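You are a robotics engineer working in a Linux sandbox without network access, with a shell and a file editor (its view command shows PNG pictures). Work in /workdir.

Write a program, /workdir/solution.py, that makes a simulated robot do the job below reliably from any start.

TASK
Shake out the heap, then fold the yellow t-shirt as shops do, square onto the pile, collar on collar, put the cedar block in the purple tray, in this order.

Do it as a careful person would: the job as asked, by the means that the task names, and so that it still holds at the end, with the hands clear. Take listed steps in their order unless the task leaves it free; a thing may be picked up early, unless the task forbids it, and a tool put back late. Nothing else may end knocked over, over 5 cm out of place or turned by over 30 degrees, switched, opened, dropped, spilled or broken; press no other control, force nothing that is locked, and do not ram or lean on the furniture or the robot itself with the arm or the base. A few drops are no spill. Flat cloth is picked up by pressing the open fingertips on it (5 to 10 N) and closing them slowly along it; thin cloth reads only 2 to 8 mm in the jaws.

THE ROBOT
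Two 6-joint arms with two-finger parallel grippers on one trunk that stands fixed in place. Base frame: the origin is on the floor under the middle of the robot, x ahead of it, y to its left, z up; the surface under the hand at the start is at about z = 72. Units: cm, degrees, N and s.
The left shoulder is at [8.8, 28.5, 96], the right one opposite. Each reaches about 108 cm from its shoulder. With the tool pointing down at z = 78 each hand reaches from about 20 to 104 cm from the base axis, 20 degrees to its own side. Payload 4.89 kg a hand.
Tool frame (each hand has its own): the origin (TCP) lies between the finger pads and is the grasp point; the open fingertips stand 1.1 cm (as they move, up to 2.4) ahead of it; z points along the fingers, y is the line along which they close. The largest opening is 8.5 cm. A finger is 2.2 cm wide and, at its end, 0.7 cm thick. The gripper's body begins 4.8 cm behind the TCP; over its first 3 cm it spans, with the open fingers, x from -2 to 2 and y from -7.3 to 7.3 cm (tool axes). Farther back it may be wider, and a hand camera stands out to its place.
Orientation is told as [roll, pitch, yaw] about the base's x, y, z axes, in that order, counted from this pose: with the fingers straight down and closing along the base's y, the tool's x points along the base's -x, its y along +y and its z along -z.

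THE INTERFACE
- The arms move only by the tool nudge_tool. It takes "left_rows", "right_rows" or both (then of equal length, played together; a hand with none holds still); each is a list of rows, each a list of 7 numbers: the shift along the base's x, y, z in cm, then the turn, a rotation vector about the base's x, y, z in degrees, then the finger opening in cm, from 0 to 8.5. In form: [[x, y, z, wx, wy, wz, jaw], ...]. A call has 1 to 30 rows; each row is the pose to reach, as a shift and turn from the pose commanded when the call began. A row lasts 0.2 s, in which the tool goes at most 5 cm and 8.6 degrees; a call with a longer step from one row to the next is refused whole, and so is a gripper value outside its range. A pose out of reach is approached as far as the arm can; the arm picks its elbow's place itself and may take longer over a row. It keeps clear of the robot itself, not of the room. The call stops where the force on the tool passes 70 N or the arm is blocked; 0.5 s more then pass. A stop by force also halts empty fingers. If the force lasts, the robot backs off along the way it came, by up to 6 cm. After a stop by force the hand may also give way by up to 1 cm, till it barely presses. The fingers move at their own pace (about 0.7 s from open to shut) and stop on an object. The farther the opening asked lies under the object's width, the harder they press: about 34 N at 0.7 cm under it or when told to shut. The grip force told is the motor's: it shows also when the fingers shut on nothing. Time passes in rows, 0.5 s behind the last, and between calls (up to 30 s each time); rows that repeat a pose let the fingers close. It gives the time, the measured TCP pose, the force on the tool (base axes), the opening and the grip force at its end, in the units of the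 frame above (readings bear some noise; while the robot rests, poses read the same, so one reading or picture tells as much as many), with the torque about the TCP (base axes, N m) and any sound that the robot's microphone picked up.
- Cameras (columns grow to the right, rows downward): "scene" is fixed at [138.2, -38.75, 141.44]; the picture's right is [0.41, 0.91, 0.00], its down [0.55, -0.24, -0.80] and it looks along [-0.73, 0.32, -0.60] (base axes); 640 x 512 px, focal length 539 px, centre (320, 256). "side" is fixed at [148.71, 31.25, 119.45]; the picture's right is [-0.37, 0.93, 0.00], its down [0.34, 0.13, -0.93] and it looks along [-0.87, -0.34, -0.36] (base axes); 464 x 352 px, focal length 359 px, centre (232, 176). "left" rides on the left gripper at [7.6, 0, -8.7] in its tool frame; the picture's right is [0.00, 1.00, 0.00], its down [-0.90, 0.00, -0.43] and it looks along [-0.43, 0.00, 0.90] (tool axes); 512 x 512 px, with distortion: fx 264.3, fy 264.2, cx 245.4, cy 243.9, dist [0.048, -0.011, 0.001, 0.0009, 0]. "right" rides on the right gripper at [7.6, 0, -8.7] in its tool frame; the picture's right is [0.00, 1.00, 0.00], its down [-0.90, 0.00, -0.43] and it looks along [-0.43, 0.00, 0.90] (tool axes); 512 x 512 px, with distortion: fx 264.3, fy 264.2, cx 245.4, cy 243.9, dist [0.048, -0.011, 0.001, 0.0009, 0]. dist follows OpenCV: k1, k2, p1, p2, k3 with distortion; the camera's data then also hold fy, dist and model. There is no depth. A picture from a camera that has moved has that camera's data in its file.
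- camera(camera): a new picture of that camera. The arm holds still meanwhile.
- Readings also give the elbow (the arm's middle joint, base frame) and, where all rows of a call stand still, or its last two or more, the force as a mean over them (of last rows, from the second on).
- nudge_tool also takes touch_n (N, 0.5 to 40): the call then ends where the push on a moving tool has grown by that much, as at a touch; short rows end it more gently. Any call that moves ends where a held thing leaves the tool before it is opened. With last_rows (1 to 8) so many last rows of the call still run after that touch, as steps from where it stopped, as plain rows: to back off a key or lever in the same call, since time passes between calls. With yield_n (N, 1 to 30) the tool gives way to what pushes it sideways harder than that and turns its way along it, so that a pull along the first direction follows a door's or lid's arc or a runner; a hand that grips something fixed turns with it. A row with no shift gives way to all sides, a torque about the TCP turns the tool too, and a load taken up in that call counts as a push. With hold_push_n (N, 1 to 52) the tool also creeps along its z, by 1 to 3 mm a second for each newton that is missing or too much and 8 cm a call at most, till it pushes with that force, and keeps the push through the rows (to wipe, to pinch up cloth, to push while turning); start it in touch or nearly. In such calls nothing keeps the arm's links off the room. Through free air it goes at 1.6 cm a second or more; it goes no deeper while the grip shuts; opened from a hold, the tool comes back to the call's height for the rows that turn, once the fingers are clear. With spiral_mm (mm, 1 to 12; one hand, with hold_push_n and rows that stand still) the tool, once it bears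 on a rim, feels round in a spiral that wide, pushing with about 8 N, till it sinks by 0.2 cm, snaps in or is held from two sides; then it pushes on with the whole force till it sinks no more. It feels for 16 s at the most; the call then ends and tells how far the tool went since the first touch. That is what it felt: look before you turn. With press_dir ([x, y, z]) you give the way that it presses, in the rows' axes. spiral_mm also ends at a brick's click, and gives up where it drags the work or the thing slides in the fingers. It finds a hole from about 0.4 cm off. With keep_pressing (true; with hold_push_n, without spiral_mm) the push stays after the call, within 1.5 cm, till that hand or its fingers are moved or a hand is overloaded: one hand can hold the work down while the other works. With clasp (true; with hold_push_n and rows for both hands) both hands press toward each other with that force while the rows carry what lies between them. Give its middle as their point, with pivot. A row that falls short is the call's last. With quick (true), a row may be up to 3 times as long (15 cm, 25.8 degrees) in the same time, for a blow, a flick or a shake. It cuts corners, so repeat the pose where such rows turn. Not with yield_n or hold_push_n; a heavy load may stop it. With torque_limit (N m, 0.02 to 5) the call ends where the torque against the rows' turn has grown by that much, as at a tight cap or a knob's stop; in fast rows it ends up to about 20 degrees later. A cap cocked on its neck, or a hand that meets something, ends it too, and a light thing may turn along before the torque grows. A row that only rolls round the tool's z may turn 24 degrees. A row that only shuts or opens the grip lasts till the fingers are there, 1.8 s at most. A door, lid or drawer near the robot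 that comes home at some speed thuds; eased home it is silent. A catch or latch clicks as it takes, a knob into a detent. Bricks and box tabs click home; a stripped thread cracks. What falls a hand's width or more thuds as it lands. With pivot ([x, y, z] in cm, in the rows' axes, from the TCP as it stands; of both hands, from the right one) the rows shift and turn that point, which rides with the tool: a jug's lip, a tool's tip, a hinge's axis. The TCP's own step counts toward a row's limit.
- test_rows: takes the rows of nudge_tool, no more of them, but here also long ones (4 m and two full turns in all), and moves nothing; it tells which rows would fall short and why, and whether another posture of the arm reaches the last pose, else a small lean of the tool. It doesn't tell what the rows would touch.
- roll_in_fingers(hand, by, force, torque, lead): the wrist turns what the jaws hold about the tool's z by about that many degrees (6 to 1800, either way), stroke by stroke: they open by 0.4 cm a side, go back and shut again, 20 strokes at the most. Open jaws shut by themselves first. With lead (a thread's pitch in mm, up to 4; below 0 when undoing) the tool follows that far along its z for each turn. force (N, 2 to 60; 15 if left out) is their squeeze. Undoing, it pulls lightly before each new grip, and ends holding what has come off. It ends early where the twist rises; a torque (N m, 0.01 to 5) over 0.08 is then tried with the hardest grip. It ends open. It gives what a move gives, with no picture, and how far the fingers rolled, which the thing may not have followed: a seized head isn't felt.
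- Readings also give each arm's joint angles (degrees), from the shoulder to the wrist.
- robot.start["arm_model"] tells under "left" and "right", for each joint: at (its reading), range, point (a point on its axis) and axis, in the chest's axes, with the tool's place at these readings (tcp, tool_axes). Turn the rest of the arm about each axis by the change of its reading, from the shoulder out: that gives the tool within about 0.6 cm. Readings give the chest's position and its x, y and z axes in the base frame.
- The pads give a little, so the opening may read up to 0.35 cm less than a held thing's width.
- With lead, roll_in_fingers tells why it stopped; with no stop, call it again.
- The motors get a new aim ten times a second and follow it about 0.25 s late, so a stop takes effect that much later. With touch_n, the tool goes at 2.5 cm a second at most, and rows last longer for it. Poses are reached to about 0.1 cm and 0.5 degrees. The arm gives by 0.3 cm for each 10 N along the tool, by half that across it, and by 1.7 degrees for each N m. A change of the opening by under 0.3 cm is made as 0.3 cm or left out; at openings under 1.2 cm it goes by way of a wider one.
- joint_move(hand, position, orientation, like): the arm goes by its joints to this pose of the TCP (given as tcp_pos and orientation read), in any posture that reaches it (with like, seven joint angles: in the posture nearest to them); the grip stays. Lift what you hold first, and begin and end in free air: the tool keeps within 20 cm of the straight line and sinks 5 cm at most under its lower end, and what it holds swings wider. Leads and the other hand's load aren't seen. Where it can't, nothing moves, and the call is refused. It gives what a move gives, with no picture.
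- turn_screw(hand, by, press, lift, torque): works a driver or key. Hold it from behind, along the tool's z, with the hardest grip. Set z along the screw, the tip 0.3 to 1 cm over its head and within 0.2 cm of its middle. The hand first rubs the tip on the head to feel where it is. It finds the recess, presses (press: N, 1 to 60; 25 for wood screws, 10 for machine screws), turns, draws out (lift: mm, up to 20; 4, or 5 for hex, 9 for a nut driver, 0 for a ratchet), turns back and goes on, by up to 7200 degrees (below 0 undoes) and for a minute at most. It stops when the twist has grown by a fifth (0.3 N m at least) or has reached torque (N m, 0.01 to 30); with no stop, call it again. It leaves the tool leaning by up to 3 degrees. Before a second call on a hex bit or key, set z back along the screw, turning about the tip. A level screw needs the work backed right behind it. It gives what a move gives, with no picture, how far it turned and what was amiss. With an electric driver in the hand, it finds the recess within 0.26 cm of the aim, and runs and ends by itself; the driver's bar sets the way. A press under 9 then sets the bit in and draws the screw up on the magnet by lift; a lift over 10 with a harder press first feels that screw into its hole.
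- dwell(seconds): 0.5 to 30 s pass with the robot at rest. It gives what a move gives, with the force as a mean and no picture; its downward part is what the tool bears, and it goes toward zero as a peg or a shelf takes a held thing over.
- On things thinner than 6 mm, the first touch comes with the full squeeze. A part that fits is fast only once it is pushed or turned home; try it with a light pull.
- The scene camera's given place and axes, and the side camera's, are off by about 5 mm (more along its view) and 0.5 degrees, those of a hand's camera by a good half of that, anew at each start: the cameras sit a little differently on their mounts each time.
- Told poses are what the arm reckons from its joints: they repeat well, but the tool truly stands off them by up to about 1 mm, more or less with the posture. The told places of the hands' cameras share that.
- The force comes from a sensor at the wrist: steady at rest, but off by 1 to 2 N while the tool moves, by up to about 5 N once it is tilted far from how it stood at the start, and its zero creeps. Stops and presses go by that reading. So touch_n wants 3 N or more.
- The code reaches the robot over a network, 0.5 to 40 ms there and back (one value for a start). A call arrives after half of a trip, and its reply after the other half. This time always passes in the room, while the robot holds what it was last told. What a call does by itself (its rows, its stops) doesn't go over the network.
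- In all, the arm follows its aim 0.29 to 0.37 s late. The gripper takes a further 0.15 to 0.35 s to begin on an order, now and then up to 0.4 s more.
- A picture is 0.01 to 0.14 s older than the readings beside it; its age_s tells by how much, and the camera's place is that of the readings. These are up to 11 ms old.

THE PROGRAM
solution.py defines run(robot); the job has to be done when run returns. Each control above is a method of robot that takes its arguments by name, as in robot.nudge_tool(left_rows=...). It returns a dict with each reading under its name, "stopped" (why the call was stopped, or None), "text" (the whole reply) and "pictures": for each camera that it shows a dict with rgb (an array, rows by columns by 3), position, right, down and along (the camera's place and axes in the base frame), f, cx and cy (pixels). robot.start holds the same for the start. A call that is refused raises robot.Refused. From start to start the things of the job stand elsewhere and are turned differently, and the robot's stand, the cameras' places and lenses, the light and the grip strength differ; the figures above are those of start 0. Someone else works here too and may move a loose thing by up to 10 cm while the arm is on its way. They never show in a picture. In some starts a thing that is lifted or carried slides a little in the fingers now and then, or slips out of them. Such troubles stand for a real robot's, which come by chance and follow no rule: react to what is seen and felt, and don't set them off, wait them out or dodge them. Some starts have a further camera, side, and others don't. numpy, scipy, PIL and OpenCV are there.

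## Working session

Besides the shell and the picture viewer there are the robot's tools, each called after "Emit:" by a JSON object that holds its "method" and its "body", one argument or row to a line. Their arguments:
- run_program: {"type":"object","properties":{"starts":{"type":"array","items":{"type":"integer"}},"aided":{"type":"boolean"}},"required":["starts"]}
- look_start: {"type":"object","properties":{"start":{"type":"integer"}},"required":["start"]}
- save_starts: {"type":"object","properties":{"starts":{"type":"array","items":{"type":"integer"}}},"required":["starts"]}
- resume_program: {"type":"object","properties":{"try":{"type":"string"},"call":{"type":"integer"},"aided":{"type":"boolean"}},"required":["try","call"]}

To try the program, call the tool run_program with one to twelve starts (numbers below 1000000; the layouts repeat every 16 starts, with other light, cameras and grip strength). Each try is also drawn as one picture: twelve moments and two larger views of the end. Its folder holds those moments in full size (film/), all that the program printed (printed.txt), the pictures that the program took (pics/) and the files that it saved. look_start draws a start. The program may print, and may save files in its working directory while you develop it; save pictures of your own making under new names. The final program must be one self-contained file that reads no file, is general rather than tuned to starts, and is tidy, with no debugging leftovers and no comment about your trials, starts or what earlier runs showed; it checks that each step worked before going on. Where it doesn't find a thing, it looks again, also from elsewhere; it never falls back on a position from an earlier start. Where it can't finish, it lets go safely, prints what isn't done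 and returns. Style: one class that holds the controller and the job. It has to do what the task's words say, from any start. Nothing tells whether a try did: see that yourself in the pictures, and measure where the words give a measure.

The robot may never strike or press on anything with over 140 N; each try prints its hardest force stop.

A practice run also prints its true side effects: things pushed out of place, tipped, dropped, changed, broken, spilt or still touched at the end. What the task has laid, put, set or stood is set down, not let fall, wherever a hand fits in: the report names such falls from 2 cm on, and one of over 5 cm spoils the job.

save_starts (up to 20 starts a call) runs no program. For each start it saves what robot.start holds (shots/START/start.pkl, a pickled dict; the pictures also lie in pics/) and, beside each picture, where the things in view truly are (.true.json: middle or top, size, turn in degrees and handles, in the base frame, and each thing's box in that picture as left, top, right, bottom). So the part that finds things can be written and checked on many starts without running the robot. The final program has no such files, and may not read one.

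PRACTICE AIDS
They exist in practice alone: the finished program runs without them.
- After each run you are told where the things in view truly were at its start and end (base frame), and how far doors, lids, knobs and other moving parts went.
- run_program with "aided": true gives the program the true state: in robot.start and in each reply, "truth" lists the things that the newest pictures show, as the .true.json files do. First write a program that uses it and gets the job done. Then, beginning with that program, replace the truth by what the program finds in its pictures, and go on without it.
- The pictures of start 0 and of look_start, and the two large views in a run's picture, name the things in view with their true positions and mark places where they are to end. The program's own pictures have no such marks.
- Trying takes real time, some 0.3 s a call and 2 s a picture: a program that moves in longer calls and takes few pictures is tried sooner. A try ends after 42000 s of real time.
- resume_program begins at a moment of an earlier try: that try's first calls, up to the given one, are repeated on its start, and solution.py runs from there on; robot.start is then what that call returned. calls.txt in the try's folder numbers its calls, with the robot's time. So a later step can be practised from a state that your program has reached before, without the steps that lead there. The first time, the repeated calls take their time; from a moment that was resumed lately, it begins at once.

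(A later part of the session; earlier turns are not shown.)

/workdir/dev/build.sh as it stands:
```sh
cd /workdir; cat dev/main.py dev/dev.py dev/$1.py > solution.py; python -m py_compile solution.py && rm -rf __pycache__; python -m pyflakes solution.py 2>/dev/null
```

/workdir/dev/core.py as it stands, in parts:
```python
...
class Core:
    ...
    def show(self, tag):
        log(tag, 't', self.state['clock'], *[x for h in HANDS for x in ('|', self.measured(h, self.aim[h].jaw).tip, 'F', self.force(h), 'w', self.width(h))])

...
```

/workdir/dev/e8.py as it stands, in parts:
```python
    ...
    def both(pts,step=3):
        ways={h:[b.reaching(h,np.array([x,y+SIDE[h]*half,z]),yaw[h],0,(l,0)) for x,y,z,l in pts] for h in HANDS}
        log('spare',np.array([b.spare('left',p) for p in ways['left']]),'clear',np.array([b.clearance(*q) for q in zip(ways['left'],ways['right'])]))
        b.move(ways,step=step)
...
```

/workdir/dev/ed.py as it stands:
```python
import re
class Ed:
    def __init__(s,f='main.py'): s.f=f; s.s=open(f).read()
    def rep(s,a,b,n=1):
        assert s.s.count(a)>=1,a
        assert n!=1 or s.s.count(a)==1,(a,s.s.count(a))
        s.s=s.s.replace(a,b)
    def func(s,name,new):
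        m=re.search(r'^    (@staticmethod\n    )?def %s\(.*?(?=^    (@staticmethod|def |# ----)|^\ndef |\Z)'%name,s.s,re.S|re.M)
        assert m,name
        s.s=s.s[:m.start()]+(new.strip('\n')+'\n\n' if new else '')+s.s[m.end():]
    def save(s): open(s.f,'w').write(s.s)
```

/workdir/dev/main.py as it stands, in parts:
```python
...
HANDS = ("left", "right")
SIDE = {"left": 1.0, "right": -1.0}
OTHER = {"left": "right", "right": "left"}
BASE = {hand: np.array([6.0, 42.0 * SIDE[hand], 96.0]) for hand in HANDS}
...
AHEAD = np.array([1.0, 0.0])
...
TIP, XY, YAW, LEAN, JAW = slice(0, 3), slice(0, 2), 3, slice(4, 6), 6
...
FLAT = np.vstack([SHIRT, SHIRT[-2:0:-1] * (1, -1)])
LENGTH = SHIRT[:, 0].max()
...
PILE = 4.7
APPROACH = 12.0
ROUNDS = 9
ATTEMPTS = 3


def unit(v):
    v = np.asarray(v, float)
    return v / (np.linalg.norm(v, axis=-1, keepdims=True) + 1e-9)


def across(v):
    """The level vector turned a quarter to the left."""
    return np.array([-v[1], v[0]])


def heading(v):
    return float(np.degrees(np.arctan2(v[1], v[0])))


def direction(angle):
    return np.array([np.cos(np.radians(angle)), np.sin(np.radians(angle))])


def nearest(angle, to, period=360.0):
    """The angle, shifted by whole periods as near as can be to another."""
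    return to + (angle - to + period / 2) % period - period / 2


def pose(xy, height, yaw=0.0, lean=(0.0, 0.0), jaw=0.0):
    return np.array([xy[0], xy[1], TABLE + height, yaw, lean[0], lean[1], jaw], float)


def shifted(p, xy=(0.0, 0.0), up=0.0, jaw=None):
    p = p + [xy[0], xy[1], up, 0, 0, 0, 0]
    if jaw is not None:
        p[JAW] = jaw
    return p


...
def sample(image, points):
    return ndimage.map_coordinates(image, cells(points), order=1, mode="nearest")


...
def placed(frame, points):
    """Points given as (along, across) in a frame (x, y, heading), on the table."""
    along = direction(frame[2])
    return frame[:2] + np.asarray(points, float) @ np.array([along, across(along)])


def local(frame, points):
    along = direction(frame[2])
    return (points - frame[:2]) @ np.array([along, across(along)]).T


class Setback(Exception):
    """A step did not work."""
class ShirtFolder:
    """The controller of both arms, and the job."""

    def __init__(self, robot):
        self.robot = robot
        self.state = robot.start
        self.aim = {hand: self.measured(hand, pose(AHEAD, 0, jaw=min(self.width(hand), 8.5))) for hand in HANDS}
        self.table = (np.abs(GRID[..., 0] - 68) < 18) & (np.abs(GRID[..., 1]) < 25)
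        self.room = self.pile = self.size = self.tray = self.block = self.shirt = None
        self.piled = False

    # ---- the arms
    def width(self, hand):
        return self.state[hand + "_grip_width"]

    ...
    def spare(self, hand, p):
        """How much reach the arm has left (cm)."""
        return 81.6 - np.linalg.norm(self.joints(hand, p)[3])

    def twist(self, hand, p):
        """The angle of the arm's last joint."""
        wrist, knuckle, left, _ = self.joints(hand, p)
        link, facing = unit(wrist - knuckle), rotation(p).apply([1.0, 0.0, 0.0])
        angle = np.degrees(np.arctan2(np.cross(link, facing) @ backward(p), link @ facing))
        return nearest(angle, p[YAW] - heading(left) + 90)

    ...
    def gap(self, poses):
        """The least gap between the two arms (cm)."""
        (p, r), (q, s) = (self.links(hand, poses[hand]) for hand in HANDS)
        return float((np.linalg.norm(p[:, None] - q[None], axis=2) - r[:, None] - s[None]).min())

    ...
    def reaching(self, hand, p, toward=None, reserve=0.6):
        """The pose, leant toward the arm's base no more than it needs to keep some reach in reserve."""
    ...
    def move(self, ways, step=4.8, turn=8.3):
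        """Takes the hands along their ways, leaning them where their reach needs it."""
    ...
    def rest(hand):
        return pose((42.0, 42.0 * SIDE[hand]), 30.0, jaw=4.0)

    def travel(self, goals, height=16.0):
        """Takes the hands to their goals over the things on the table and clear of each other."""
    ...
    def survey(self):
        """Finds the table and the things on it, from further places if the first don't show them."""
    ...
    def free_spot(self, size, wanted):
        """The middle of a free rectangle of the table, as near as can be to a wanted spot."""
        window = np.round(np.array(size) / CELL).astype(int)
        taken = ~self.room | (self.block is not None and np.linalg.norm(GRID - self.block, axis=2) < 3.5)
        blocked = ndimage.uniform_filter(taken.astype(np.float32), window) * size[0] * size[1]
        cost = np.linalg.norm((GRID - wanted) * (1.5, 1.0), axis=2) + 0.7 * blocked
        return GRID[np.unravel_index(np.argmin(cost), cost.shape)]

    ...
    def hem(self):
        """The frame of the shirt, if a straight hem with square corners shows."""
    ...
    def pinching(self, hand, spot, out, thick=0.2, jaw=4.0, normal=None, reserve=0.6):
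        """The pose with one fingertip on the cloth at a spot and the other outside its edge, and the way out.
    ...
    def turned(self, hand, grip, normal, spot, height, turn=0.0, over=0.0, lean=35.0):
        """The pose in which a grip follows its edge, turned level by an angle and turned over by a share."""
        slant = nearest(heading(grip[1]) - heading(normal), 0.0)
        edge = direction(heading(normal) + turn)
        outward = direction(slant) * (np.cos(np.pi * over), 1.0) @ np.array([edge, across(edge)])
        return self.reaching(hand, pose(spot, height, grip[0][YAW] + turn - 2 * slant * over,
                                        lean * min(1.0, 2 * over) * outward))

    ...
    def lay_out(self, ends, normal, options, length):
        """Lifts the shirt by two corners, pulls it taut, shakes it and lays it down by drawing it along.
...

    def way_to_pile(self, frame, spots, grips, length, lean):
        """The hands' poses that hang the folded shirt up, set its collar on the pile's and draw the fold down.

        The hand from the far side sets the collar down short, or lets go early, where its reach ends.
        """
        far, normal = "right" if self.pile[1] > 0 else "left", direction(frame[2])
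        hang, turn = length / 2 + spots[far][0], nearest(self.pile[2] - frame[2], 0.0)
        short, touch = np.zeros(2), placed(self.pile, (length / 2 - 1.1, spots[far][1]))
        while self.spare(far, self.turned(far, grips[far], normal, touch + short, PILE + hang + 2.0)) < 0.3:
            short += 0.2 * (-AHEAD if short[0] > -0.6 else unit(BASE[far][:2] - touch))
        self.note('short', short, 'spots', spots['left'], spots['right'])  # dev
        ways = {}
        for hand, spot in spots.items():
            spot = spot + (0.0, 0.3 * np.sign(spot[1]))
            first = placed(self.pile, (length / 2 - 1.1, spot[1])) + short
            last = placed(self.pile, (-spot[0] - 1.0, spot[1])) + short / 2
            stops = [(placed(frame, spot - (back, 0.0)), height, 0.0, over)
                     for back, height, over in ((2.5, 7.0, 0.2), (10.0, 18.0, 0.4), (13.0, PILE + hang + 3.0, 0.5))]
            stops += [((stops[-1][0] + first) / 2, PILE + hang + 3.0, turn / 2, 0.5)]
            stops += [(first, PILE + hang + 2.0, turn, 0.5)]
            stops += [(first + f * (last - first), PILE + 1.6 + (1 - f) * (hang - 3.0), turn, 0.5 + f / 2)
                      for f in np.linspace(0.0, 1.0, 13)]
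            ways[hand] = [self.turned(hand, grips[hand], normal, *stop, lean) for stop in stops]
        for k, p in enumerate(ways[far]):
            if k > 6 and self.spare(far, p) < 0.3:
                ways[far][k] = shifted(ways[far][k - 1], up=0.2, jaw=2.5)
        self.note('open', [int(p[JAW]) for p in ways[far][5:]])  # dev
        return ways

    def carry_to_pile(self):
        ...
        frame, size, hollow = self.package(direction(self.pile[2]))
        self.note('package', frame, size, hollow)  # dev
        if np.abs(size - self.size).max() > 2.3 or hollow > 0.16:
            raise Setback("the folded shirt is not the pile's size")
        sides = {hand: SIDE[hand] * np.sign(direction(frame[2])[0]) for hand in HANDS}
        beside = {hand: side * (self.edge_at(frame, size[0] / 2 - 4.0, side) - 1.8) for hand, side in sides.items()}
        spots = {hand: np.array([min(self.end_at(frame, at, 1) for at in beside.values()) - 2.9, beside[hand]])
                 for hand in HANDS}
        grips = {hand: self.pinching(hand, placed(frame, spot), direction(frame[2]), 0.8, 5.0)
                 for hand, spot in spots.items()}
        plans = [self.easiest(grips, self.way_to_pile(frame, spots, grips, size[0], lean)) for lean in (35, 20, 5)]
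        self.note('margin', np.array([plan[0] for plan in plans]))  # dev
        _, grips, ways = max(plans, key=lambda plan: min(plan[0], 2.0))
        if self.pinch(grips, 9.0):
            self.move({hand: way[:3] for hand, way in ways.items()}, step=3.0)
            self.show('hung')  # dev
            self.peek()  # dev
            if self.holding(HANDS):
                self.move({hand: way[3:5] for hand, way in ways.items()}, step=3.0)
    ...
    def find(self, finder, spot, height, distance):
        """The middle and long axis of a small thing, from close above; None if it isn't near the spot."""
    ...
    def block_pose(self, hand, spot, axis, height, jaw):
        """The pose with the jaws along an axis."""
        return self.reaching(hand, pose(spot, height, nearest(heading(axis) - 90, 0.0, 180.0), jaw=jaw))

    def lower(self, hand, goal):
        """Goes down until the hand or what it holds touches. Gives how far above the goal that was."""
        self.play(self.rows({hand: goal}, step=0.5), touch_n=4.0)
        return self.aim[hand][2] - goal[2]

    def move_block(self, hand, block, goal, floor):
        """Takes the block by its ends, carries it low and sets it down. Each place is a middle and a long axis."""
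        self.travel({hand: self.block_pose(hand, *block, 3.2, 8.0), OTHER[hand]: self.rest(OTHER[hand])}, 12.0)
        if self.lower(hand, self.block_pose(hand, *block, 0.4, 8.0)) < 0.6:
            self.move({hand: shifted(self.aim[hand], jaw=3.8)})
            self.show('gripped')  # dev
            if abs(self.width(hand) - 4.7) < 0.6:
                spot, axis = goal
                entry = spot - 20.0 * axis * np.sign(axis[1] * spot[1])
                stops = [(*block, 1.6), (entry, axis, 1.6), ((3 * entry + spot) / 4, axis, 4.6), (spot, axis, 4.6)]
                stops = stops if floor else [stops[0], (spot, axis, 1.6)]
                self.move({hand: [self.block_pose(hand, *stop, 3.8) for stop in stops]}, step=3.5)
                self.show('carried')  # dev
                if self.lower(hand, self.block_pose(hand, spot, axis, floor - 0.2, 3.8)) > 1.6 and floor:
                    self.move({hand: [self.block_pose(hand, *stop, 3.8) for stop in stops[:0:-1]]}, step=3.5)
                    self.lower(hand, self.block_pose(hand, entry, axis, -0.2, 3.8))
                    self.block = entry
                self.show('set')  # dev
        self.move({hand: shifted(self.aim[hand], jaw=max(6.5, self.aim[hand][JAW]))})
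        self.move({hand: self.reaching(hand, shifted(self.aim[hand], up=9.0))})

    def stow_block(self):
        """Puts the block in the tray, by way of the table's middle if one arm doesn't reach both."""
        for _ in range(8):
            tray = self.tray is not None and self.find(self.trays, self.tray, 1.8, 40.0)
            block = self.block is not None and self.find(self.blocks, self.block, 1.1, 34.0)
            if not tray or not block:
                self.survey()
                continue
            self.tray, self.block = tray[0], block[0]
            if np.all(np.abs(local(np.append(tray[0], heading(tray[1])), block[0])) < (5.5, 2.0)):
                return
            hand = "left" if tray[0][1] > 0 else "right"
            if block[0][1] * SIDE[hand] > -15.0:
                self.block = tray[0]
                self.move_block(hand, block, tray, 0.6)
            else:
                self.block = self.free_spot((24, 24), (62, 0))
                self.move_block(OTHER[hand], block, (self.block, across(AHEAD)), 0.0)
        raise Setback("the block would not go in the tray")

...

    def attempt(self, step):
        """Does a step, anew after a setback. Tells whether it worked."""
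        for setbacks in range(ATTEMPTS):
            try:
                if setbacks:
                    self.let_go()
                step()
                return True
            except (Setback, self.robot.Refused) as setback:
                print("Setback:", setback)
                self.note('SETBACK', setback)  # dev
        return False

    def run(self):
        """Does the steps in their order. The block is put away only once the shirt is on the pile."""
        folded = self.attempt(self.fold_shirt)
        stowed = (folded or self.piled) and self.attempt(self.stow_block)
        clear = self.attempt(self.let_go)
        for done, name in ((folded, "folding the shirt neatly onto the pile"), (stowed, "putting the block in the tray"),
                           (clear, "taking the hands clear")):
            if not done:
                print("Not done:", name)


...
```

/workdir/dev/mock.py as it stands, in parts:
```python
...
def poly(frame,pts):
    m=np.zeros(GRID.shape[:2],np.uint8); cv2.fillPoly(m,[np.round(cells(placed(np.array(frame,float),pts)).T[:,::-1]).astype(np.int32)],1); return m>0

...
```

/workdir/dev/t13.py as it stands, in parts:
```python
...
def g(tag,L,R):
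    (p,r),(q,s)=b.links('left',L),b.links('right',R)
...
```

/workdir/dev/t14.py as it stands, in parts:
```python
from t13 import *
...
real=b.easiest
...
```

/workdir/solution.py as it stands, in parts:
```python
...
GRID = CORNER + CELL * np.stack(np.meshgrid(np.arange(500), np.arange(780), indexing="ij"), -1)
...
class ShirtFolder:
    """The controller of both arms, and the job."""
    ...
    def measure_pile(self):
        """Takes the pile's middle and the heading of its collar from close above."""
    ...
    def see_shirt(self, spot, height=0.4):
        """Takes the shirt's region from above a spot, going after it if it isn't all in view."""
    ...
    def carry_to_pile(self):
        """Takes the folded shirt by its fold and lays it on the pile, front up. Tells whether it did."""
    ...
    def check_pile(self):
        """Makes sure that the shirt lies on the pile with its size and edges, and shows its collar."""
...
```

```bash
cd /workdir/dev && for X in 61 63; do sed -i -E "s/\((58|61|63), 0\) - 6.0/($X, 0) - 6.0/" main.py t5.py; echo X=$X; python t5.py 9 0 3 | grep -v -E "short|open|margin|fold|carry|look"; done
```

```text
X=61
9
   survey       t  5.7 gap  36.5 spare   9.4 twist   22 
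[65.  0.] [  81.4  -40.6 -179.5]
   fetch        t 21.2 gap  23.9 spare   9.0 twist   92 
      plans [7.5 6.5]
   sleeves [-1. -0.] t 43.5 gap  14.3 spare   0.7 twist   25 
      plans [-2.8  3.1 -4.3  3.3 -2.8  3.1 -4.3  3.3]
   side [61.  6.] [ 0. -1.] t 69.8 gap   2.5 spare   0.6 twist  146 
      plans [-23.2   7.2  12.2 -23.2   7.2  12.2   3.9   7.2   3.9   7.2]
     final False [65.  0.] [-1. -0.] t 94.7 gap   2.9 spare   0.6 twist  126 
      plans [-20.2   4.2 -20.2   4.2   6.9   4.2   6.9   4.2]
     final True [61.  -3.5] [-0.  1.] t120.0 gap   2.2 spare   0.6 twist  117 
      plans [  6.9 -27.5  12.2   6.9 -27.5  12.2   6.9   4.2   6.9   4.2]
       then [65.  0.] [-1. -0.] t144.9 gap   2.8 spare   0.6 twist  126 
      plans [  6.  -23.6   6.3 -28.4   6.  -23.6   6.3 -28.4]
   side [61.  6.] [ 0. -1.] t172.6 gap   4.8 spare   0.7 twist  119 
      plans [-23.2   7.2  12.2 -23.2   7.2  12.2   3.9   7.2   3.9   7.2]
     final False [65.  0.] [-1. -0.] t197.5 gap   2.5 spare   0.6 twist  126 
      plans [-20.2   4.2 -20.2   4.2   6.9   4.2   6.9   4.2]
     final True [61.  -3.5] [-0.  1.] t222.8 gap   2.2 spare   0.6 twist  117 
      plans [  6.9 -27.5  12.2   6.9 -27.5  12.2   6.9   4.2   6.9   4.2]
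       then [65.  0.] [-1. -0.] t247.7 gap   2.8 spare   0.6 twist  126 
      plans [2.2 0.5 2.6 2.6]
      plans [2.6 2.6 2.2 0.3]
      plans [  2.3   2.3 -10.7 -10.7]
5.464202091
0
   survey       t  5.1 gap  35.5 spare  17.3 twist   22 
[65.  -0.5] [  67.2  -40.7 -178. ]
   fetch        t 19.2 gap  22.5 spare   8.7 twist   62 
      plans [7.5 6.5]
   sleeves [-1. -0.] t 41.5 gap  14.3 spare   0.6 twist   25 
      plans [-2.8  3.1 -4.3  3.3 -2.8  3.1 -4.3  3.3]
   side [61.  6.] [ 0. -1.] t 67.8 gap   2.5 spare   0.7 twist  146 
      plans [-23.2   7.2  12.2 -23.2   7.2  12.2   3.9   7.2   3.9   7.2]
     final False [65.  0.] [-1. -0.] t 92.7 gap   2.9 spare   0.6 twist  126 
      plans [-20.2   4.2 -20.2   4.2   6.9   4.2   6.9   4.2]
     final True [61.  -3.5] [-0.  1.] t118.0 gap   2.2 spare   0.6 twist  117 
      plans [  6.9 -27.5  12.2   6.9 -27.5  12.2   6.9   4.2   6.9   4.2]
       then [65.  0.] [-1. -0.] t142.9 gap   2.8 spare   0.6 twist  126 
      plans [  6.  -23.6   6.3 -28.4   6.  -23.6   6.3 -28.4]
   side [61.  6.] [ 0. -1.] t170.6 gap   4.8 spare   0.7 twist  119 
      plans [-23.2   7.2  12.2 -23.2   7.2  12.2   3.9   7.2   3.9   7.2]
     final False [65.  0.] [-1. -0.] t195.5 gap   2.5 spare   0.6 twist  126 
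      plans [-20.2   4.2 -20.2   4.2   6.9   4.2   6.9   4.2]
     final True [61.  -3.5] [-0.  1.] t220.8 gap   2.2 spare   0.6 twist  117 
      plans [  6.9 -27.5  12.2   6.9 -27.5  12.2   6.9   4.2   6.9   4.2]
       then [65.  0.] [-1. -0.] t245.7 gap   2.8 spare   0.6 twist  126 
      plans [2.2 0.5 2.6 2.6]
      plans [2.6 2.6 2.2 0.3]
      plans [  2.3   2.3 -10.7 -10.7]
5.6585206690000005
3
   survey       t  5.3 gap  32.1 spare  17.3 twist   39 
[65.  0.] [54.2 61.1  3. ]
   fetch        t 19.4 gap  23.9 spare   9.0 twist  105 
      plans [7.5 6.5]
   sleeves [1. 0.] t 43.3 gap  14.3 spare   7.5 twist   25 
      plans [  6.3 -28.4   6.3 -28.4   6.3 -28.4   6.3 -28.4]
   side [61.  6.] [ 0. -1.] t 69.0 gap   4.8 spare   0.7 twist  119 
      plans [-27.5   7.2 -27.5   7.2   4.2   7.2  12.2   4.2   7.2  12.2]
     final False [65.  0.] [1. 0.] t 95.3 gap   2.5 spare   0.7 twist  108 
      plans [-24.5   4.2 -24.5   4.2   7.2   4.2   7.2   4.2]
     final True [61. -6.] [-0.  1.] t118.8 gap   3.0 spare   0.6 twist   73 
      plans [  7.2 -27.5   7.2 -27.5   7.2   4.2  12.2   7.2   4.2  12.2]
       then [65.  0.] [1. 0.] t145.1 gap   3.0 spare   0.7 twist  107 
      plans [-4.6  3.3 -4.3  3.3 -4.6  3.3 -4.3  3.3]
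   side [61. -6.] [-0.  1.] t171.6 gap   2.8 spare   0.6 twist  145 
      plans [  7.2 -27.5   7.2 -27.5   7.2   4.2  12.2   7.2   4.2  12.2]
     final False [65.  0.] [1. 0.] t197.9 gap   3.0 spare   0.7 twist  107 
      plans [  4.2 -24.5   4.2 -24.5   4.2   7.2   4.2   7.2]
     final True [61.  6.] [ 0. -1.] t221.4 gap   2.8 spare   0.6 twist   73 
      plans [-27.5   7.2 -27.5   7.2   4.2   7.2  12.2   4.2   7.2  12.2]
       then [65.  0.] [1. 0.] t247.7 gap   2.9 spare   0.7 twist  108 
      plans [ 1.2 -2.1  2.6  2.6]
      plans [ 2.6  2.6  1.2 -2. ]
      plans [-13.  -14.4   2.3   1.2]
6.236172699999999
X=63
9
   survey       t  5.7 gap  36.5 spare   9.4 twist   22 
[65.  0.] [  81.4  -40.6 -179.5]
   fetch        t 21.2 gap  23.9 spare   9.0 twist   92 
      plans [7.5 6.5]
   sleeves [-1. -0.] t 43.5 gap  14.3 spare   0.7 twist   25 
      plans [ 1.7  3.1 -0.4  3.3  1.7  3.1 -0.4  3.3]
   side [63.  6.] [ 0. -1.] t 69.8 gap   1.4 spare   0.6 twist  146 
      plans [-20.7   7.2  12.2 -20.7   7.2  12.2   3.9   7.2   3.9   7.2]
     final False [65.  0.] [-1. -0.] t 94.7 gap   2.3 spare   0.6 twist  126 
      plans [-17.7   4.2 -17.7   4.2   6.9   4.2   6.9   4.2]
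     final True [63.  -3.5] [-0.  1.] t120.0 gap   1.4 spare   0.7 twist  117 
      plans [  6.9 -25.4  12.2   6.9 -25.4  12.2   6.9   4.2   6.9 -13.4]
       then [65.  0.] [-1. -0.] t144.9 gap   2.2 spare   0.6 twist  126 
      plans [  6.  -21.3   6.3 -25.8   6.  -21.3   6.3 -25.8]
   side [63.  6.] [ 0. -1.] t172.6 gap   4.6 spare   0.6 twist  119 
      plans [-20.7   7.2  12.2 -20.7   7.2  12.2   3.9   7.2   3.9   7.2]
     final False [65.  0.] [-1. -0.] t197.5 gap   2.5 spare   0.6 twist  126 
      plans [-17.7   4.2 -17.7   4.2   6.9   4.2   6.9   4.2]
     final True [63.  -3.5] [-0.  1.] t222.8 gap   1.4 spare   0.7 twist  117 
      plans [  6.9 -25.4  12.2   6.9 -25.4  12.2   6.9   4.2   6.9 -13.4]
       then [65.  0.] [-1. -0.] t247.7 gap   2.2 spare   0.6 twist  126 
      plans [2.2 0.5 2.6 2.6]
      plans [2.6 2.6 2.2 0.3]
      plans [  2.3   2.3 -10.7 -10.7]
6.168084543
0
   survey       t  5.1 gap  35.5 spare  17.3 twist   22 
[65.  -0.5] [  67.2  -40.7 -178. ]
   fetch        t 19.2 gap  22.5 spare   8.7 twist   62 
      plans [7.5 6.5]
   sleeves [-1. -0.] t 41.5 gap  14.3 spare   0.6 twist   25 
      plans [ 1.7  3.1 -1.1  3.1  1.7  3.1 -1.1  3.1]
   side [62.  4.] [ 0. -1.] t 67.8 gap   1.5 spare   0.7 twist  146 
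      plans [-20.7   7.   12.2 -20.7   7.   12.2   3.9   7.    3.9   7. ]
     final False [65.  0.] [-1. -0.] t 92.7 gap   2.5 spare   0.6 twist  126 
      plans [-17.7   4.  -17.7   4.    6.9   4.    6.9   4. ]
     final True [63.  -3.5] [-0.  1.] t118.0 gap   1.4 spare   0.6 twist  117 
      plans [  6.9 -23.   12.2   6.9 -23.   12.2   6.9   4.    6.9 -15.2]
       then [65.  0.] [-1. -0.] t142.9 gap   2.2 spare   0.6 twist  126 
      plans [  6.  -21.3   6.1 -23.5   6.  -21.3   6.1 -23.5]
   side [62.  4.] [ 0. -1.] t170.6 gap   4.3 spare   0.7 twist  119 
      plans [-20.7   7.   12.2 -20.7   7.   12.2   3.9   7.    3.9   7. ]
     final False [65.  0.] [-1. -0.] t195.5 gap   2.2 spare   0.6 twist  126 
      plans [-17.7   4.  -17.7   4.    6.9   4.    6.9   4. ]
     final True [63.  -3.5] [-0.  1.] t220.8 gap   1.4 spare   0.6 twist  117 
      plans [  6.9 -23.   12.2   6.9 -23.   12.2   6.9   4.    6.9 -15.2]
       then [65.  0.] [-1. -0.] t245.7 gap   2.2 spare   0.6 twist  126 
      plans [2.2 0.5 2.6 2.6]
      plans [2.6 2.6 2.2 0.3]
      plans [  2.3   2.3 -10.7 -10.7]
5.914407512999999
3
   survey       t  5.3 gap  32.1 spare  17.3 twist   39 
[65.  0.] [54.2 61.1  3. ]
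   fetch        t 19.4 gap  23.9 spare   9.0 twist  105 
      plans [7.5 6.5]
   sleeves [1. 0.] t 43.3 gap  14.3 spare   7.5 twist   25 
      plans [  6.3 -25.9   6.3 -25.8   6.3 -25.9   6.3 -25.8]
   side [63.  6.] [ 0. -1.] t 69.0 gap   4.6 spare   0.6 twist  119 
      plans [-25.2   7.2 -25.2   7.2   4.2   7.2  12.2   4.2   7.2  12.2]
     final False [65.  0.] [1. 0.] t 95.3 gap   2.5 spare   0.6 twist  108 
      plans [-22.2   4.2 -22.2   4.2   7.2   4.2   7.2   4.2]
     final True [63. -6.] [-0.  1.] t118.8 gap   2.0 spare   0.6 twist   72 
      plans [  7.2 -25.4   7.2 -25.4   7.2   4.2  12.2   7.2   4.2  12.2]
       then [65.  0.] [1. 0.] t145.1 gap   2.5 spare   0.7 twist  108 
      plans [-0.7  3.3 -0.4  3.3 -0.7  3.3 -0.4  3.3]
   side [63. -6.] [-0.  1.] t171.6 gap   1.8 spare   0.6 twist  145 
      plans [  7.2 -25.4   7.2 -25.4   7.2   4.2  12.2   7.2   4.2  12.2]
     final False [65.  0.] [1. 0.] t197.9 gap   2.5 spare   0.7 twist  108 
      plans [  4.2 -22.4   4.2 -22.4   4.2   7.2   4.2   7.2]
     final True [63.  6.] [ 0. -1.] t221.4 gap   1.8 spare   0.6 twist   73 
      plans [-25.2   7.2 -25.2   7.2   4.2   7.2  12.2   4.2   7.2  12.2]
       then [65.  0.] [1. 0.] t247.7 gap   2.4 spare   0.6 twist  108 
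      plans [ 1.2 -2.1  2.6  2.6]
      plans [ 2.6  2.6  1.2 -2. ]
      plans [-13.  -14.4   2.3   1.2]
6.082323135999999
```

```bash
cd /workdir/dev && cat > t17.py <<'E'
from t14 import *
import t14
def detail(grips,ways):
    m,gr,w=real(grips,ways)
    print('margin',round(m,1))
    seq={h:[gr[h][0],shifted(gr[h][0],up=12)]+w[h] for h in HANDS}
    for L,R in zip(seq['left'],seq['right']):
        if b.gap({'left':L,'right':R})<2.5 or min(b.spare('left',L),b.spare('right',R))<.1 or max(abs(b.twist('left',L)),abs(b.twist('right',R)))>164:
            g(f'   {L[:6]} {R[:6]} tw {b.twist("left",L):.0f} {b.twist("right",R):.0f}\n       ',L,R)
    raise Stop
b.easiest=detail; b.pinch=stop
b.shirt=poly((77,-1,180),FLAT*(.6,1)); f,ends=b.hem()
for c in ((58,6),(61,6),(63,6),(58,0),(61,0),(63,0),(58,-4),(61,-4)):
    print(c)
    try: b.lay_out(ends,-direction(f[2]),[(0,np.array(c,float),np.array([0,-1.]),False)],LENGTH)
    except Stop: pass
E
python t17.py | sed 's/np.float64//g'
```

```text
(58, 6)
margin -0.7
   [  73.5   17.2  119.  -137.     0.     0. ] [ 42.5  17.2 119.  -44.3   0.    0. ] tw -128 -92
        [('upper', 'lens', (-0.7)), ('fore', 'lens', (5.0)), ('upper', 'wrist', (5.6))] [ 27.8  24.4 130.8] [ 37.1  22.5 131.5]
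(61, 6)
margin -1.3
   [  76.5   17.2  119.  -137.     0.     0. ] [ 45.5  17.2 119.  -44.3   0.    0. ] tw -128 -90
        [('upper', 'lens', (-1.3)), ('upper', 'wrist', (4.6)), ('fore', 'lens', (4.8))] [ 32.5  23.8 127. ] [ 40.1  22.5 131.5]
(63, 6)
margin -0.0
   [  78.5   17.2  119.  -137.    -2.5    0.9] [ 47.5  17.2 119.  -44.3   0.    0. ] tw -128 -89
        [('upper', 'lens', (-0.0)), ('fore', 'lens', (4.7)), ('upper', 'wrist', (5.7))] [ 33.5  23.9 126.2] [ 42.1  22.5 131.5]
(58, 0)
margin -0.6
   [  73.5   11.2  119.  -137.     0.     0. ] [ 42.5  11.2 119.  -44.3   0.    0. ] tw -123 -88
        [('upper', 'lens', (-0.6)), ('upper', 'wrist', (6.2)), ('upper', 'palm', (7.9))] [ 29.8  21.8 128. ] [ 37.1  16.5 131.5]
(61, 0)
margin 0.8
   [  76.5   11.2  119.  -137.    -2.9    1.3] [ 45.5  11.2 119.  -44.3   0.    0. ] tw -124 -86
        [('upper', 'lens', (0.8)), ('upper', 'wrist', (7.3)), ('fore', 'lens', (7.7))] [ 32.   21.6 126.1] [ 40.1  16.5 131.5]
(63, 0)
margin 2.2
   [  78.5   11.2  119.  -137.    -5.9    2.5] [ 47.5  11.2 119.  -44.3   0.    0. ] tw -124 -85
        [('upper', 'lens', (2.2)), ('link', 'link', (7.2)), ('fore', 'lens', (7.7))] [ 32.2  21.9 126. ] [ 42.1  16.5 131.5]
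(58, -4)
margin 1.1
   [  73.5    7.2  119.  -137.    -1.4    0.7] [ 42.5   7.2 119.  -44.3   0.    0. ] tw -120 -85
        [('upper', 'lens', (1.1)), ('upper', 'wrist', (7.8)), ('upper', 'palm', (9.3))] [ 30.4  20.1 126.4] [ 37.1  12.5 131.5]
(61, -4)
margin 2.8
```

```bash
cd /workdir/dev && sed -i -E "s/\((58|61|63), 0\) - 6.0/(59, 0) - 6.0/" main.py t5.py && cat > e12.py <<'E'
from ed import Ed
e=Ed()
e.func('held_way','''
    def held_way(self, grips, normal, stops, half):
        """The hands' poses while they hold an edge: each stop is its middle, height, turn and share turned over.

        The higher they are, the more the arms stay bent, which keeps each elbow above the other hand.
        """
        start, ways = heading(grips["left"][0][XY] - grips["right"][0][XY]), {hand: [] for hand in HANDS}
        for hand, (middle, height, turn, over) in itertools.product(HANDS, stops):
            spot = middle + SIDE[hand] * half * direction(start + turn)
            p = self.turned(hand, grips[hand], normal, spot, height, turn, over)
            ways[hand].append(self.reaching(hand, p, reserve=0.6 + height / 12))
        return ways
''')
e.rep("""        ways = {hand: [self.reaching(hand, shifted(self.aim[hand], SIDE[hand] * unit(line) * room * f))
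""","""        ways = {hand: [self.reaching(hand, shifted(self.aim[hand], SIDE[hand] * unit(line) * room * f), reserve=4.0)
""")
e.save()
E
python e12.py; python t17.py | sed 's/np.float64//g'; python t5.py 9 3 14| grep -v -E "short|open|margin|fold|carry|look"
```

```text
(58, 6)
margin 1.5
   [  73.5   17.2  119.  -137.    -3.     1.1] [ 42.5  17.2 119.  -44.3   0.    0. ] tw -128 -92
        [('upper', 'lens', (1.5)), ('fore', 'lens', (5.3)), ('upper', 'wrist', (7.7))] [ 25.6  24.8 132.3] [ 37.1  22.5 132.2]
(61, 6)
margin 3.3
(63, 6)
margin 3.6
(58, 0)
margin 3.9
(61, 0)
margin 4.6
(63, 0)
margin 3.6
(58, -4)
margin 5.4
(61, -4)
margin 4.0
9
   survey       t  5.7 gap  36.5 spare   9.4 twist   22 
[65.  0.] [  81.4  -40.6 -179.5]
   fetch        t 21.2 gap  23.9 spare   9.0 twist   92 
      plans [7.5 6.5]
   sleeves [-1. -0.] t 43.5 gap  14.3 spare   2.3 twist   25 
      plans [6.  3.1 6.3 3.3 6.  3.1 6.3 3.3]
   side [59.  6.] [ 0. -1.] t 67.2 gap   3.3 spare   2.6 twist  137 
      plans [-21.4   7.2  12.2 -21.4   7.2  12.2   3.9   7.2   3.9   7.2]
     final False [65.  0.] [-1. -0.] t 93.5 gap   4.1 spare   2.3 twist  126 
      plans [-18.4   4.2 -18.4   4.2   6.9   4.2   6.9   4.2]
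     final True [59.  -3.5] [-0.  1.] t118.8 gap   2.4 spare   1.4 twist  117 
      plans [  6.9 -26.2  12.2   6.9 -26.2  12.2   6.9   4.2   6.9   4.2]
       then [65.  0.] [-1. -0.] t143.7 gap   3.1 spare   2.3 twist  126 
      plans [  6.  -22.    6.3 -26.8   6.  -22.    6.3 -26.8]
   side [59.  6.] [ 0. -1.] t171.6 gap   5.3 spare   2.7 twist  119 
      plans [-21.4   7.2  12.2 -21.4   7.2  12.2   3.9   7.2   3.9   7.2]
     final False [65.  0.] [-1. -0.] t196.5 gap   2.6 spare   2.3 twist  126 
      plans [-18.4   4.2 -18.4   4.2   6.9   4.2   6.9   4.2]
     final True [59.  -3.5] [-0.  1.] t221.8 gap   2.4 spare   1.4 twist  117 
      plans [  6.9 -26.2  12.2   6.9 -26.2  12.2   6.9   4.2   6.9   4.2]
       then [65.  0.] [-1. -0.] t246.7 gap   3.1 spare   2.3 twist  126 
      plans [2.2 0.5 2.6 2.6]
      plans [2.6 2.6 2.2 0.3]
      plans [  2.3   2.3 -10.7 -10.7]
5.5706684289999995
3
   survey       t  5.3 gap  32.1 spare  17.3 twist   39 
[65.  0.] [54.2 61.1  3. ]
   fetch        t 19.4 gap  23.9 spare   9.0 twist  105 
      plans [7.5 6.5]
   sleeves [1. 0.] t 43.3 gap  14.3 spare   7.5 twist   25 
      plans [  6.3 -26.8   6.3 -26.8   6.3 -26.8   6.3 -26.8]
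   side [59.  6.] [ 0. -1.] t 69.2 gap   5.3 spare   2.7 twist  119 
      plans [-26.3   7.2 -26.3   7.2   4.2   7.2  12.2   4.2   7.2  12.2]
     final False [65.  0.] [1. 0.] t 95.5 gap   2.6 spare   2.8 twist  107 
      plans [-23.3   4.2 -23.3   4.2   7.2   4.2   7.2   4.2]
     final True [59. -6.] [-0.  1.] t119.0 gap   3.2 spare   1.4 twist   73 
      plans [  7.2 -26.2   7.2 -26.2   7.2   4.2  12.2   7.2   4.2  12.2]
       then [65.  0.] [1. 0.] t145.3 gap   3.5 spare   2.8 twist  106 
      plans [6.2 3.3 6.3 3.3 6.2 3.3 6.3 3.3]
   side [59.  6.] [ 0. -1.] t169.2 gap   3.3 spare   2.6 twist  137 
      plans [-26.3   7.2 -26.3   7.2   4.2   7.2  12.2   4.2   7.2  12.2]
     final False [65.  0.] [1. 0.] t196.9 gap   4.5 spare   2.8 twist  107 
      plans [-23.3   4.2 -23.3   4.2   7.2   4.2   7.2   4.2]
     final True [59. -6.] [-0.  1.] t220.4 gap   3.2 spare   1.4 twist   73 
      plans [  7.2 -26.2   7.2 -26.2   7.2   4.2  12.2   7.2   4.2  12.2]
       then [65.  0.] [1. 0.] t246.7 gap   3.5 spare   2.8 twist  106 
      plans [ 1.2 -2.1  2.6  2.6]
      plans [ 2.6  2.6  1.2 -2. ]
      plans [-13.  -14.4   2.3   1.2]
5.757783793000001
14
   survey       t  5.5 gap  32.2 spare  12.9 twist   22 
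[71. -3.] [77.4 36.   2.1]
   fetch        t 20.2 gap  28.8 spare   0.6 twist   22 
      plans [7.5 6.5]
   sleeves [1. 0.] t 42.5 gap  14.3 spare   4.6 twist   26 
      plans [  6.3 -14.1   5.7  -4.7   6.3 -14.1   5.7  -4.7]
   side [65.5 -6. ] [-0.  1.] t 68.4 gap   4.5 spare   2.6 twist  124 
      plans [  7.2 -14.1   7.2 -14.1   7.2   3.1  12.2   7.2 -17.   12.2]
     final False [70.8  0.5] [1. 0.] t 93.7 gap   2.4 spare   0.6 twist   66 
      plans [  4.2 -11.1   4.2 -11.1   4.2   6.1   4.2 -14. ]
     final True [65.5 -0.5] [ 0. -1.] t117.2 gap   2.9 spare   0.5 twist   65 
      plans [-25.7   6.5 -25.7   6.5   4.2   6.5  12.2 -11.    6.5  12.2]
       then [70.8  0.5] [1. 0.] t143.4 gap   3.0 spare   0.6 twist   65 
      plans [ 6.3  1.   5.7 -3.5  6.3  1.   5.7 -3.5]
   side [65.5 -6. ] [-0.  1.] t167.3 gap   3.2 spare   0.7 twist  136 
      plans [  7.2 -14.1   7.2 -14.1   7.2   3.1  12.2   7.2 -17.   12.2]
     final False [70.8  0.5] [1. 0.] t194.0 gap   4.0 spare   0.6 twist  107 
      plans [  4.2 -11.1   4.2 -11.1   4.2   6.1   4.2 -14. ]
     final True [65.5 -0.5] [ 0. -1.] t217.5 gap   2.9 spare   0.5 twist   65 
      plans [-25.7   6.5 -25.7   6.5   4.2   6.5  12.2 -11.    6.5  12.2]
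       then [70.8  0.5] [1. 0.] t243.7 gap   3.0 spare   0.6 twist   65 
      plans [-1.  -1.1  1.9  2.5]
      plans [ 1.8  2.5 -1.9 -1.5]
      plans [-14.5 -15.5   0.5  -1.1]
5.920874259
```

```bash
cd /workdir/dev && sed -i -E "s/\((59), 0\) - 6.0/(60, 0) - 6.0/" main.py t5.py && cat > e13.py <<'E'
from ed import Ed
e=Ed()
e.func('turned','''
    def turned(self, hand, grip, normal, spot, height, turn=0.0, over=0.0, lean=35.0, tilt=(0.0, 0.0)):
        """The pose in which a grip follows its edge, turned level by an angle and turned over by a share."""
        slant = nearest(heading(grip[1]) - heading(normal), 0.0)
        edge = direction(heading(normal) + turn)
        outward = direction(slant) * (np.cos(np.pi * over), 1.0) @ np.array([edge, across(edge)])
        return self.reaching(hand, pose(spot, height, grip[0][YAW] + turn - 2 * slant * over,
                                        lean * min(1.0, 2 * over) * outward + tilt))
''')
e.func('way_to_pile','''
    def fold_grip(self, hand, frame, spot):
        """The pinch of the folded shirt's fold, leaning along it as the hand will have to over the pile."""
        p, out = self.pinching(hand, placed(frame, spot), direction(frame[2]), 0.8, 5.0)
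        stops = ((self.size[0] / 2, PILE + self.size[0] - 4.0), (-spot[0], PILE))
        leans = [self.reaching(hand, pose(placed(self.pile, (along, spot[1])), up))[LEAN] for along, up in stops]
        tilt = np.clip(np.mean(leans, 0) @ across(out), -self.TILT, self.TILT)
        p[LEAN] += tilt * across(out)
        return shifted(p, up=1.1 * np.sin(np.radians(abs(tilt)))), out

    def way_to_pile(self, frame, spots, grips, length, lean):
        """The hands' poses that hang the folded shirt up, set its collar on the pile's and draw the fold down.

        The hand from the far side sets the collar down short, or lets go early, where its reach ends.
        """
        far, normal = "right" if self.pile[1] > 0 else "left", direction(frame[2])
        hang, turn = length / 2 + spots[far][0], nearest(self.pile[2] - frame[2], 0.0)
        short, touch = np.zeros(2), placed(self.pile, (length / 2 - 0.9, spots[far][1]))
        while self.spare(far, self.turned(far, grips[far], normal, touch + short, PILE + hang + 2.0)) < 0.3:
            short += 0.2 * (-AHEAD if short[0] > -0.6 else unit(BASE[far][:2] - touch))
        self.note('short', short, 'spots', spots['left'], spots['right'], grips[far][0])  # dev
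        ways = {}
        for hand, spot in spots.items():
            spot = spot + (0.0, 0.3 * np.sign(spot[1]))
            tilt = across(normal) * (grips[hand][0][LEAN] @ across(normal))
            last = placed(self.pile, (-spot[0] - 1.0, spot[1])) + short / 2
            early = self.spare(hand, self.reaching(hand, pose(last, PILE + 1.6))) < -1.0
            first = placed(self.pile, (length / 2 - 0.9 - self.EARLY * early, spot[1])) + short
            stops = [(placed(frame, spot - (back, 0.0)), height, 0.0, over)
                     for back, height, over in ((2.5, 7.0, 0.2), (10.0, 18.0, 0.4), (13.0, PILE + hang + 3.0, 0.5))]
            stops += [((stops[-1][0] + first) / 2, PILE + hang + 3.0, turn / 2, 0.5)]
            stops += [(first, PILE + hang + 2.0, turn, 0.5)]
            stops += [(first + f * (last - first), PILE + 1.6 + (1 - f) * (hang - 3.0), turn, 0.5 + f / 2)
                      for f in np.linspace(0.0, 1.0, 13)]
            ways[hand] = [self.turned(hand, grips[hand], normal, *stop, lean, tilt) for stop in stops]
        for k, p in enumerate(ways[far]):
            if k > 6 and self.spare(far, p) < 0.3:
                ways[far][k] = shifted(ways[far][k - 1], up=0.2, jaw=2.5)
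        self.note('open', [int(p[JAW]) for p in ways[far][5:]], np.array([p[LEAN] for p in ways[far][5::3]]))  # dev
        return ways
''')
e.rep("""        grips = {hand: self.pinching(hand, placed(frame, spot), direction(frame[2]), 0.8, 5.0)
                 for hand, spot in spots.items()}
""","""        grips = {hand: self.fold_grip(hand, frame, spot) for hand, spot in spots.items()}
""")
e.rep('''    """The controller of both arms, and the job."""
''','''    """The controller of both arms, and the job."""
    TILT, EARLY = 25.0, 1.2  # dev
''')
e.func('move_block','''
    def finger_room(self, spot, axis, jaw, tray):
        """How far from the tray and the pile the open fingertips come down (cm)."""
        tips = spot + np.outer((1.0, -1.0), axis) * (jaw / 2 + 0.4)
        things = ((np.append(tray[0], heading(tray[1])), np.array(TRAY)), (self.pile, self.size))
        return min((np.abs(local(frame, tips)) - size / 2).max(1).min() for frame, size in things)

    def grip_block(self, hand, spot, axis, jaw):
        """Shuts the jaws on the block as low down as they get. Gives how far above its foot that was."""
        self.travel({hand: self.block_pose(hand, spot, axis, 5.5, jaw), OTHER[hand]: self.rest(OTHER[hand])}, APPROACH)
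        above = self.lower(hand, self.block_pose(hand, spot, axis, 0.4, jaw))
        self.move({hand: [shifted(self.aim[hand], up=0.4 * (above > 0.5), jaw=0.0)] * 6})
        self.show('gripped')  # dev
        return above

    def carry_block(self, hand, stops):
        """Carries the block through stops (middle, the jaws' axis, height) and lowers it. Gives where it touches."""
        self.move({hand: [self.block_pose(hand, *stop, 0.0) for stop in stops]}, step=3.5)
        self.show('carried')  # dev
        return self.lower(hand, self.block_pose(hand, *stops[-1][:2], -0.2, 0.0))

    def move_block(self, block, tray, other_way):
        """Takes the block, by its ends if the fingers have room, and sets it down in the tray or on the way to it.

        Tells whether the fingers got hold of it.
        """
        spot, grips = block[0], [(block[1], 8.0), (across(block[1]), 6.4)]
        rooms = [min(self.finger_room(spot, *grip, tray), most) for grip, most in zip(grips, (2.0, 1.5))]
        axis, jaw = grips[np.argmax(rooms) ^ other_way]
        near = "left" if tray[0][1] > 0 else "right"
        hand = near if spot[1] * SIDE[near] > -15.0 else OTHER[near]
        above = self.grip_block(hand, spot, axis, jaw)
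        held = self.width(hand) > 1.5
        self.note('block', rooms, jaw, above, held)  # dev
        if held:
            height = 1.6 + above + 3.0 * (sample(self.room.astype(float), [spot])[0] < 0.5)
            self.block = self.free_spot((24, 24), (62, 0))
            stops = [(spot, axis, height), (self.block, across(AHEAD), height)]
            if hand == near and above < 1.0:
                entry = tray[0] - 20.0 * tray[1] * np.sign(tray[1][1] * tray[0][1])
                way_in = [(entry, tray[1], height), ((3 * entry + tray[0]) / 4, tray[1], 4.8), (*tray, 4.8)]
                self.block = tray[0]
                if self.carry_block(hand, stops[:1] + way_in) > 2.4:
                    self.block = entry
                    self.carry_block(hand, way_in[::-1])
            else:
                self.carry_block(hand, stops)
            self.show('set')  # dev
        self.move({hand: [shifted(self.aim[hand], jaw=self.width(hand) + 1.6)] * 4})
        self.move({hand: self.reaching(hand, shifted(self.aim[hand], up=9.0))})
        return held
''')
e.func('stow_block','''
    def stow_block(self):
        """Puts the block in the tray, by way of the table's middle if one arm doesn't reach both."""
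        misses = 0
        for _ in range(8):
            tray = self.tray is not None and self.find(self.trays, self.tray, 1.8, 40.0)
            block = self.block is not None and self.find(self.blocks, self.block, 1.1, 34.0)
            if not tray or not block:
                self.survey()
                continue
            self.tray, self.block = tray[0], block[0]
            if np.all(np.abs(local(np.append(tray[0], heading(tray[1])), block[0])) < (5.5, 2.0)):
                return
            misses = 0 if self.move_block(block, tray, misses % 2) else misses + 1
        raise Setback("the block would not go in the tray")
''')
e.rep("APPROACH = 12.0\n","TRAY = (14.6, 7.2)\nAPPROACH = 12.0\n")
e.rep("ATTEMPTS = 3\n","")
e.rep('''    def attempt(self, step):
        """Does a step, anew after a setback. Tells whether it worked."""
        for setbacks in range(ATTEMPTS):''','''    def attempt(self, step, times):
        """Does a step, anew after a setback, so many times at most. Tells whether it worked."""
        for setbacks in range(times):''')
e.rep("self.attempt(self.fold_shirt)","self.attempt(self.fold_shirt, 4)")
e.rep("self.attempt(self.stow_block)","self.attempt(self.stow_block, 6)")
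e.rep("self.attempt(self.let_go)","self.attempt(self.let_go, 3)")
e.save()
E
python e13.py; python t5.py 9 14 0 3 | grep -E "^[0-9]|short|open|margin|carry" | uniq
cd ..; for s in 89 105 39 46; do t=$(grep -m1 "HEM" runs/015_start$s/log.txt | sed -E 's/\[ *[0-9]+ +([0-9.]+)\].*/\1/'); echo $s $t $(awk -v t=$t '$2<=t+0.05{n=$1}END{print n}' runs/015_start$s/calls.txt); done; awk '$2>290 && $2<315' runs/015_start46/calls.txt
```

```text
9
   carry        t316.5 gap   7.2 spare   0.6 twist  108 
5.731620649
14
   carry        t314.0 gap   4.4 spare   0.6 twist  103 
6.060543206000001
0
   carry        t314.2 gap   7.2 spare   0.6 twist  115 
5.683724443999999
3
   carry        t315.3 gap   3.6 spare   0.6 twist  114 
6.526423053999999
89 159.5 81
105 165.4 86
39 168.3 88
46 230.8 113
147 292.6 s nudge_tool
148 299.2 s nudge_tool
149 305.6 s nudge_tool
150 307.6 s nudge_tool
151 310.6 s nudge_tool
152 312.2 s nudge_tool
153 312.2 s camera
154 313.3 s nudge_tool
155 313.3 s camera
```

```bash
cd /workdir/dev && cat > e14.py <<'E'
from ed import Ed
e=Ed()
e.rep("up=0.4 * (above > 0.5), jaw=0.0)] * 6})","up=0.3 if above > 0.5 else -0.2, jaw=0.0)] * 6})")
e.rep("""        self.move({hand: [self.block_pose(hand, *stop, 0.0) for stop in stops]}, step=3.5)
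        self.show('carried')  # dev
        return self.lower(hand, self.block_pose(hand, *stops[-1][:2], -0.2, 0.0))
""","""        jaw = max(self.width(hand) - 1.0, 0.0)
        self.move({hand: [self.block_pose(hand, *stop, jaw) for stop in stops]}, step=3.5)
        self.show('carried')  # dev
        return self.lower(hand, self.block_pose(hand, *stops[-1][:2], -0.2, jaw))
""")
e.rep("[shifted(self.aim[hand], jaw=self.width(hand) + 1.6)] * 4","[shifted(self.aim[hand], up=0.5, jaw=self.width(hand) + 1.7)] * 4")
e.save()
E
python e14.py; cat > r6.py <<'E'
def run(robot):
    import traceback, os
    b = ShirtFolder(robot)
    try:
        b.survey(); b.measure_pile(); b.see_shirt(GRID[b.shirt].mean(0), 1.5)
        for b.TILT, b.EARLY in [PAR]:
            b.note('PAR', b.TILT, b.EARLY); b.carry_to_pile(); b.check_pile()
    except Exception: b.note(traceback.format_exc())
    b.note('END')
E
cat > br6.sh <<'E'
cd /workdir; sh dev/build.sh r6; echo "PAR=($1)" >> solution.py
E
sh br6.sh 25,0; tail -3 ../solution.py
```

```text
    except Exception: b.note(traceback.format_exc())
    b.note('END')
PAR=(25,0)
```

Emit:
{"method": "resume_program", "body": {
  "try": "015_start105",
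  "call": 86
}}

```text
start 105: the program ran to its end; ended at 201 s after 24 calls; force stops 0; side effects: none; picture: runs/016_start105/film.png
truly, at the start (base frame, cm): yellow t-shirt middle [71.4, 32.4, 75.2], its own corners (two of the hem, then the upper outer ends) [[72.7, 40.3, 72.1], [71.9, 33.0, 72.1], [60.8, 29.6, 72.1], [80.1, 36.2, 72.1]], the middle of its top edge [67.5, 24.7, 72.5], 21% lying open; cedar block middle [95.6, 30.4, 73.1], turned 71.0 degrees; purple tray top [98.0, -40.4, 72.6], turned 89.0 degrees; yellow cleaning cloth middle [32.7, 67.7, 88.1], its own corners [[43.1, 75.7, 88.2], [23.4, 76.3, 88.1], [22.7, 60.4, 88.1], [42.3, 59.8, 88.1]], 100% lying open
truly, at the end (base frame, cm): yellow t-shirt middle [80.6, -41.2, 78.3], its own corners (two of the hem, then the upper outer ends) [[74.6, -46.6, 78.1], [73.1, -36.5, 77.7], [77.5, -36.9, 78.4], [77.3, -45.3, 78.9]], the middle of its top edge [69.1, -43.2, 76.4], 27% lying open; cedar block middle [95.6, 30.4, 73.1], turned 71.0 degrees; purple tray top [98.0, -40.4, 72.6], turned 89.0 degrees; yellow cleaning cloth middle [32.7, 67.7, 88.1], its own corners [[43.1, 75.7, 88.2], [23.4, 76.3, 88.1], [22.7, 60.4, 88.1], [42.3, 59.8, 88.1]], 100% lying open; folded red t-shirt middle [80.9, -40.5, 75.7], turned 90.0 degrees; folded blue t-shirt middle [81.4, -39.9, 73.6], turned 87.0 degrees; order board middle [85.2, -40.1, 73.5], turned 89.0 degrees
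```

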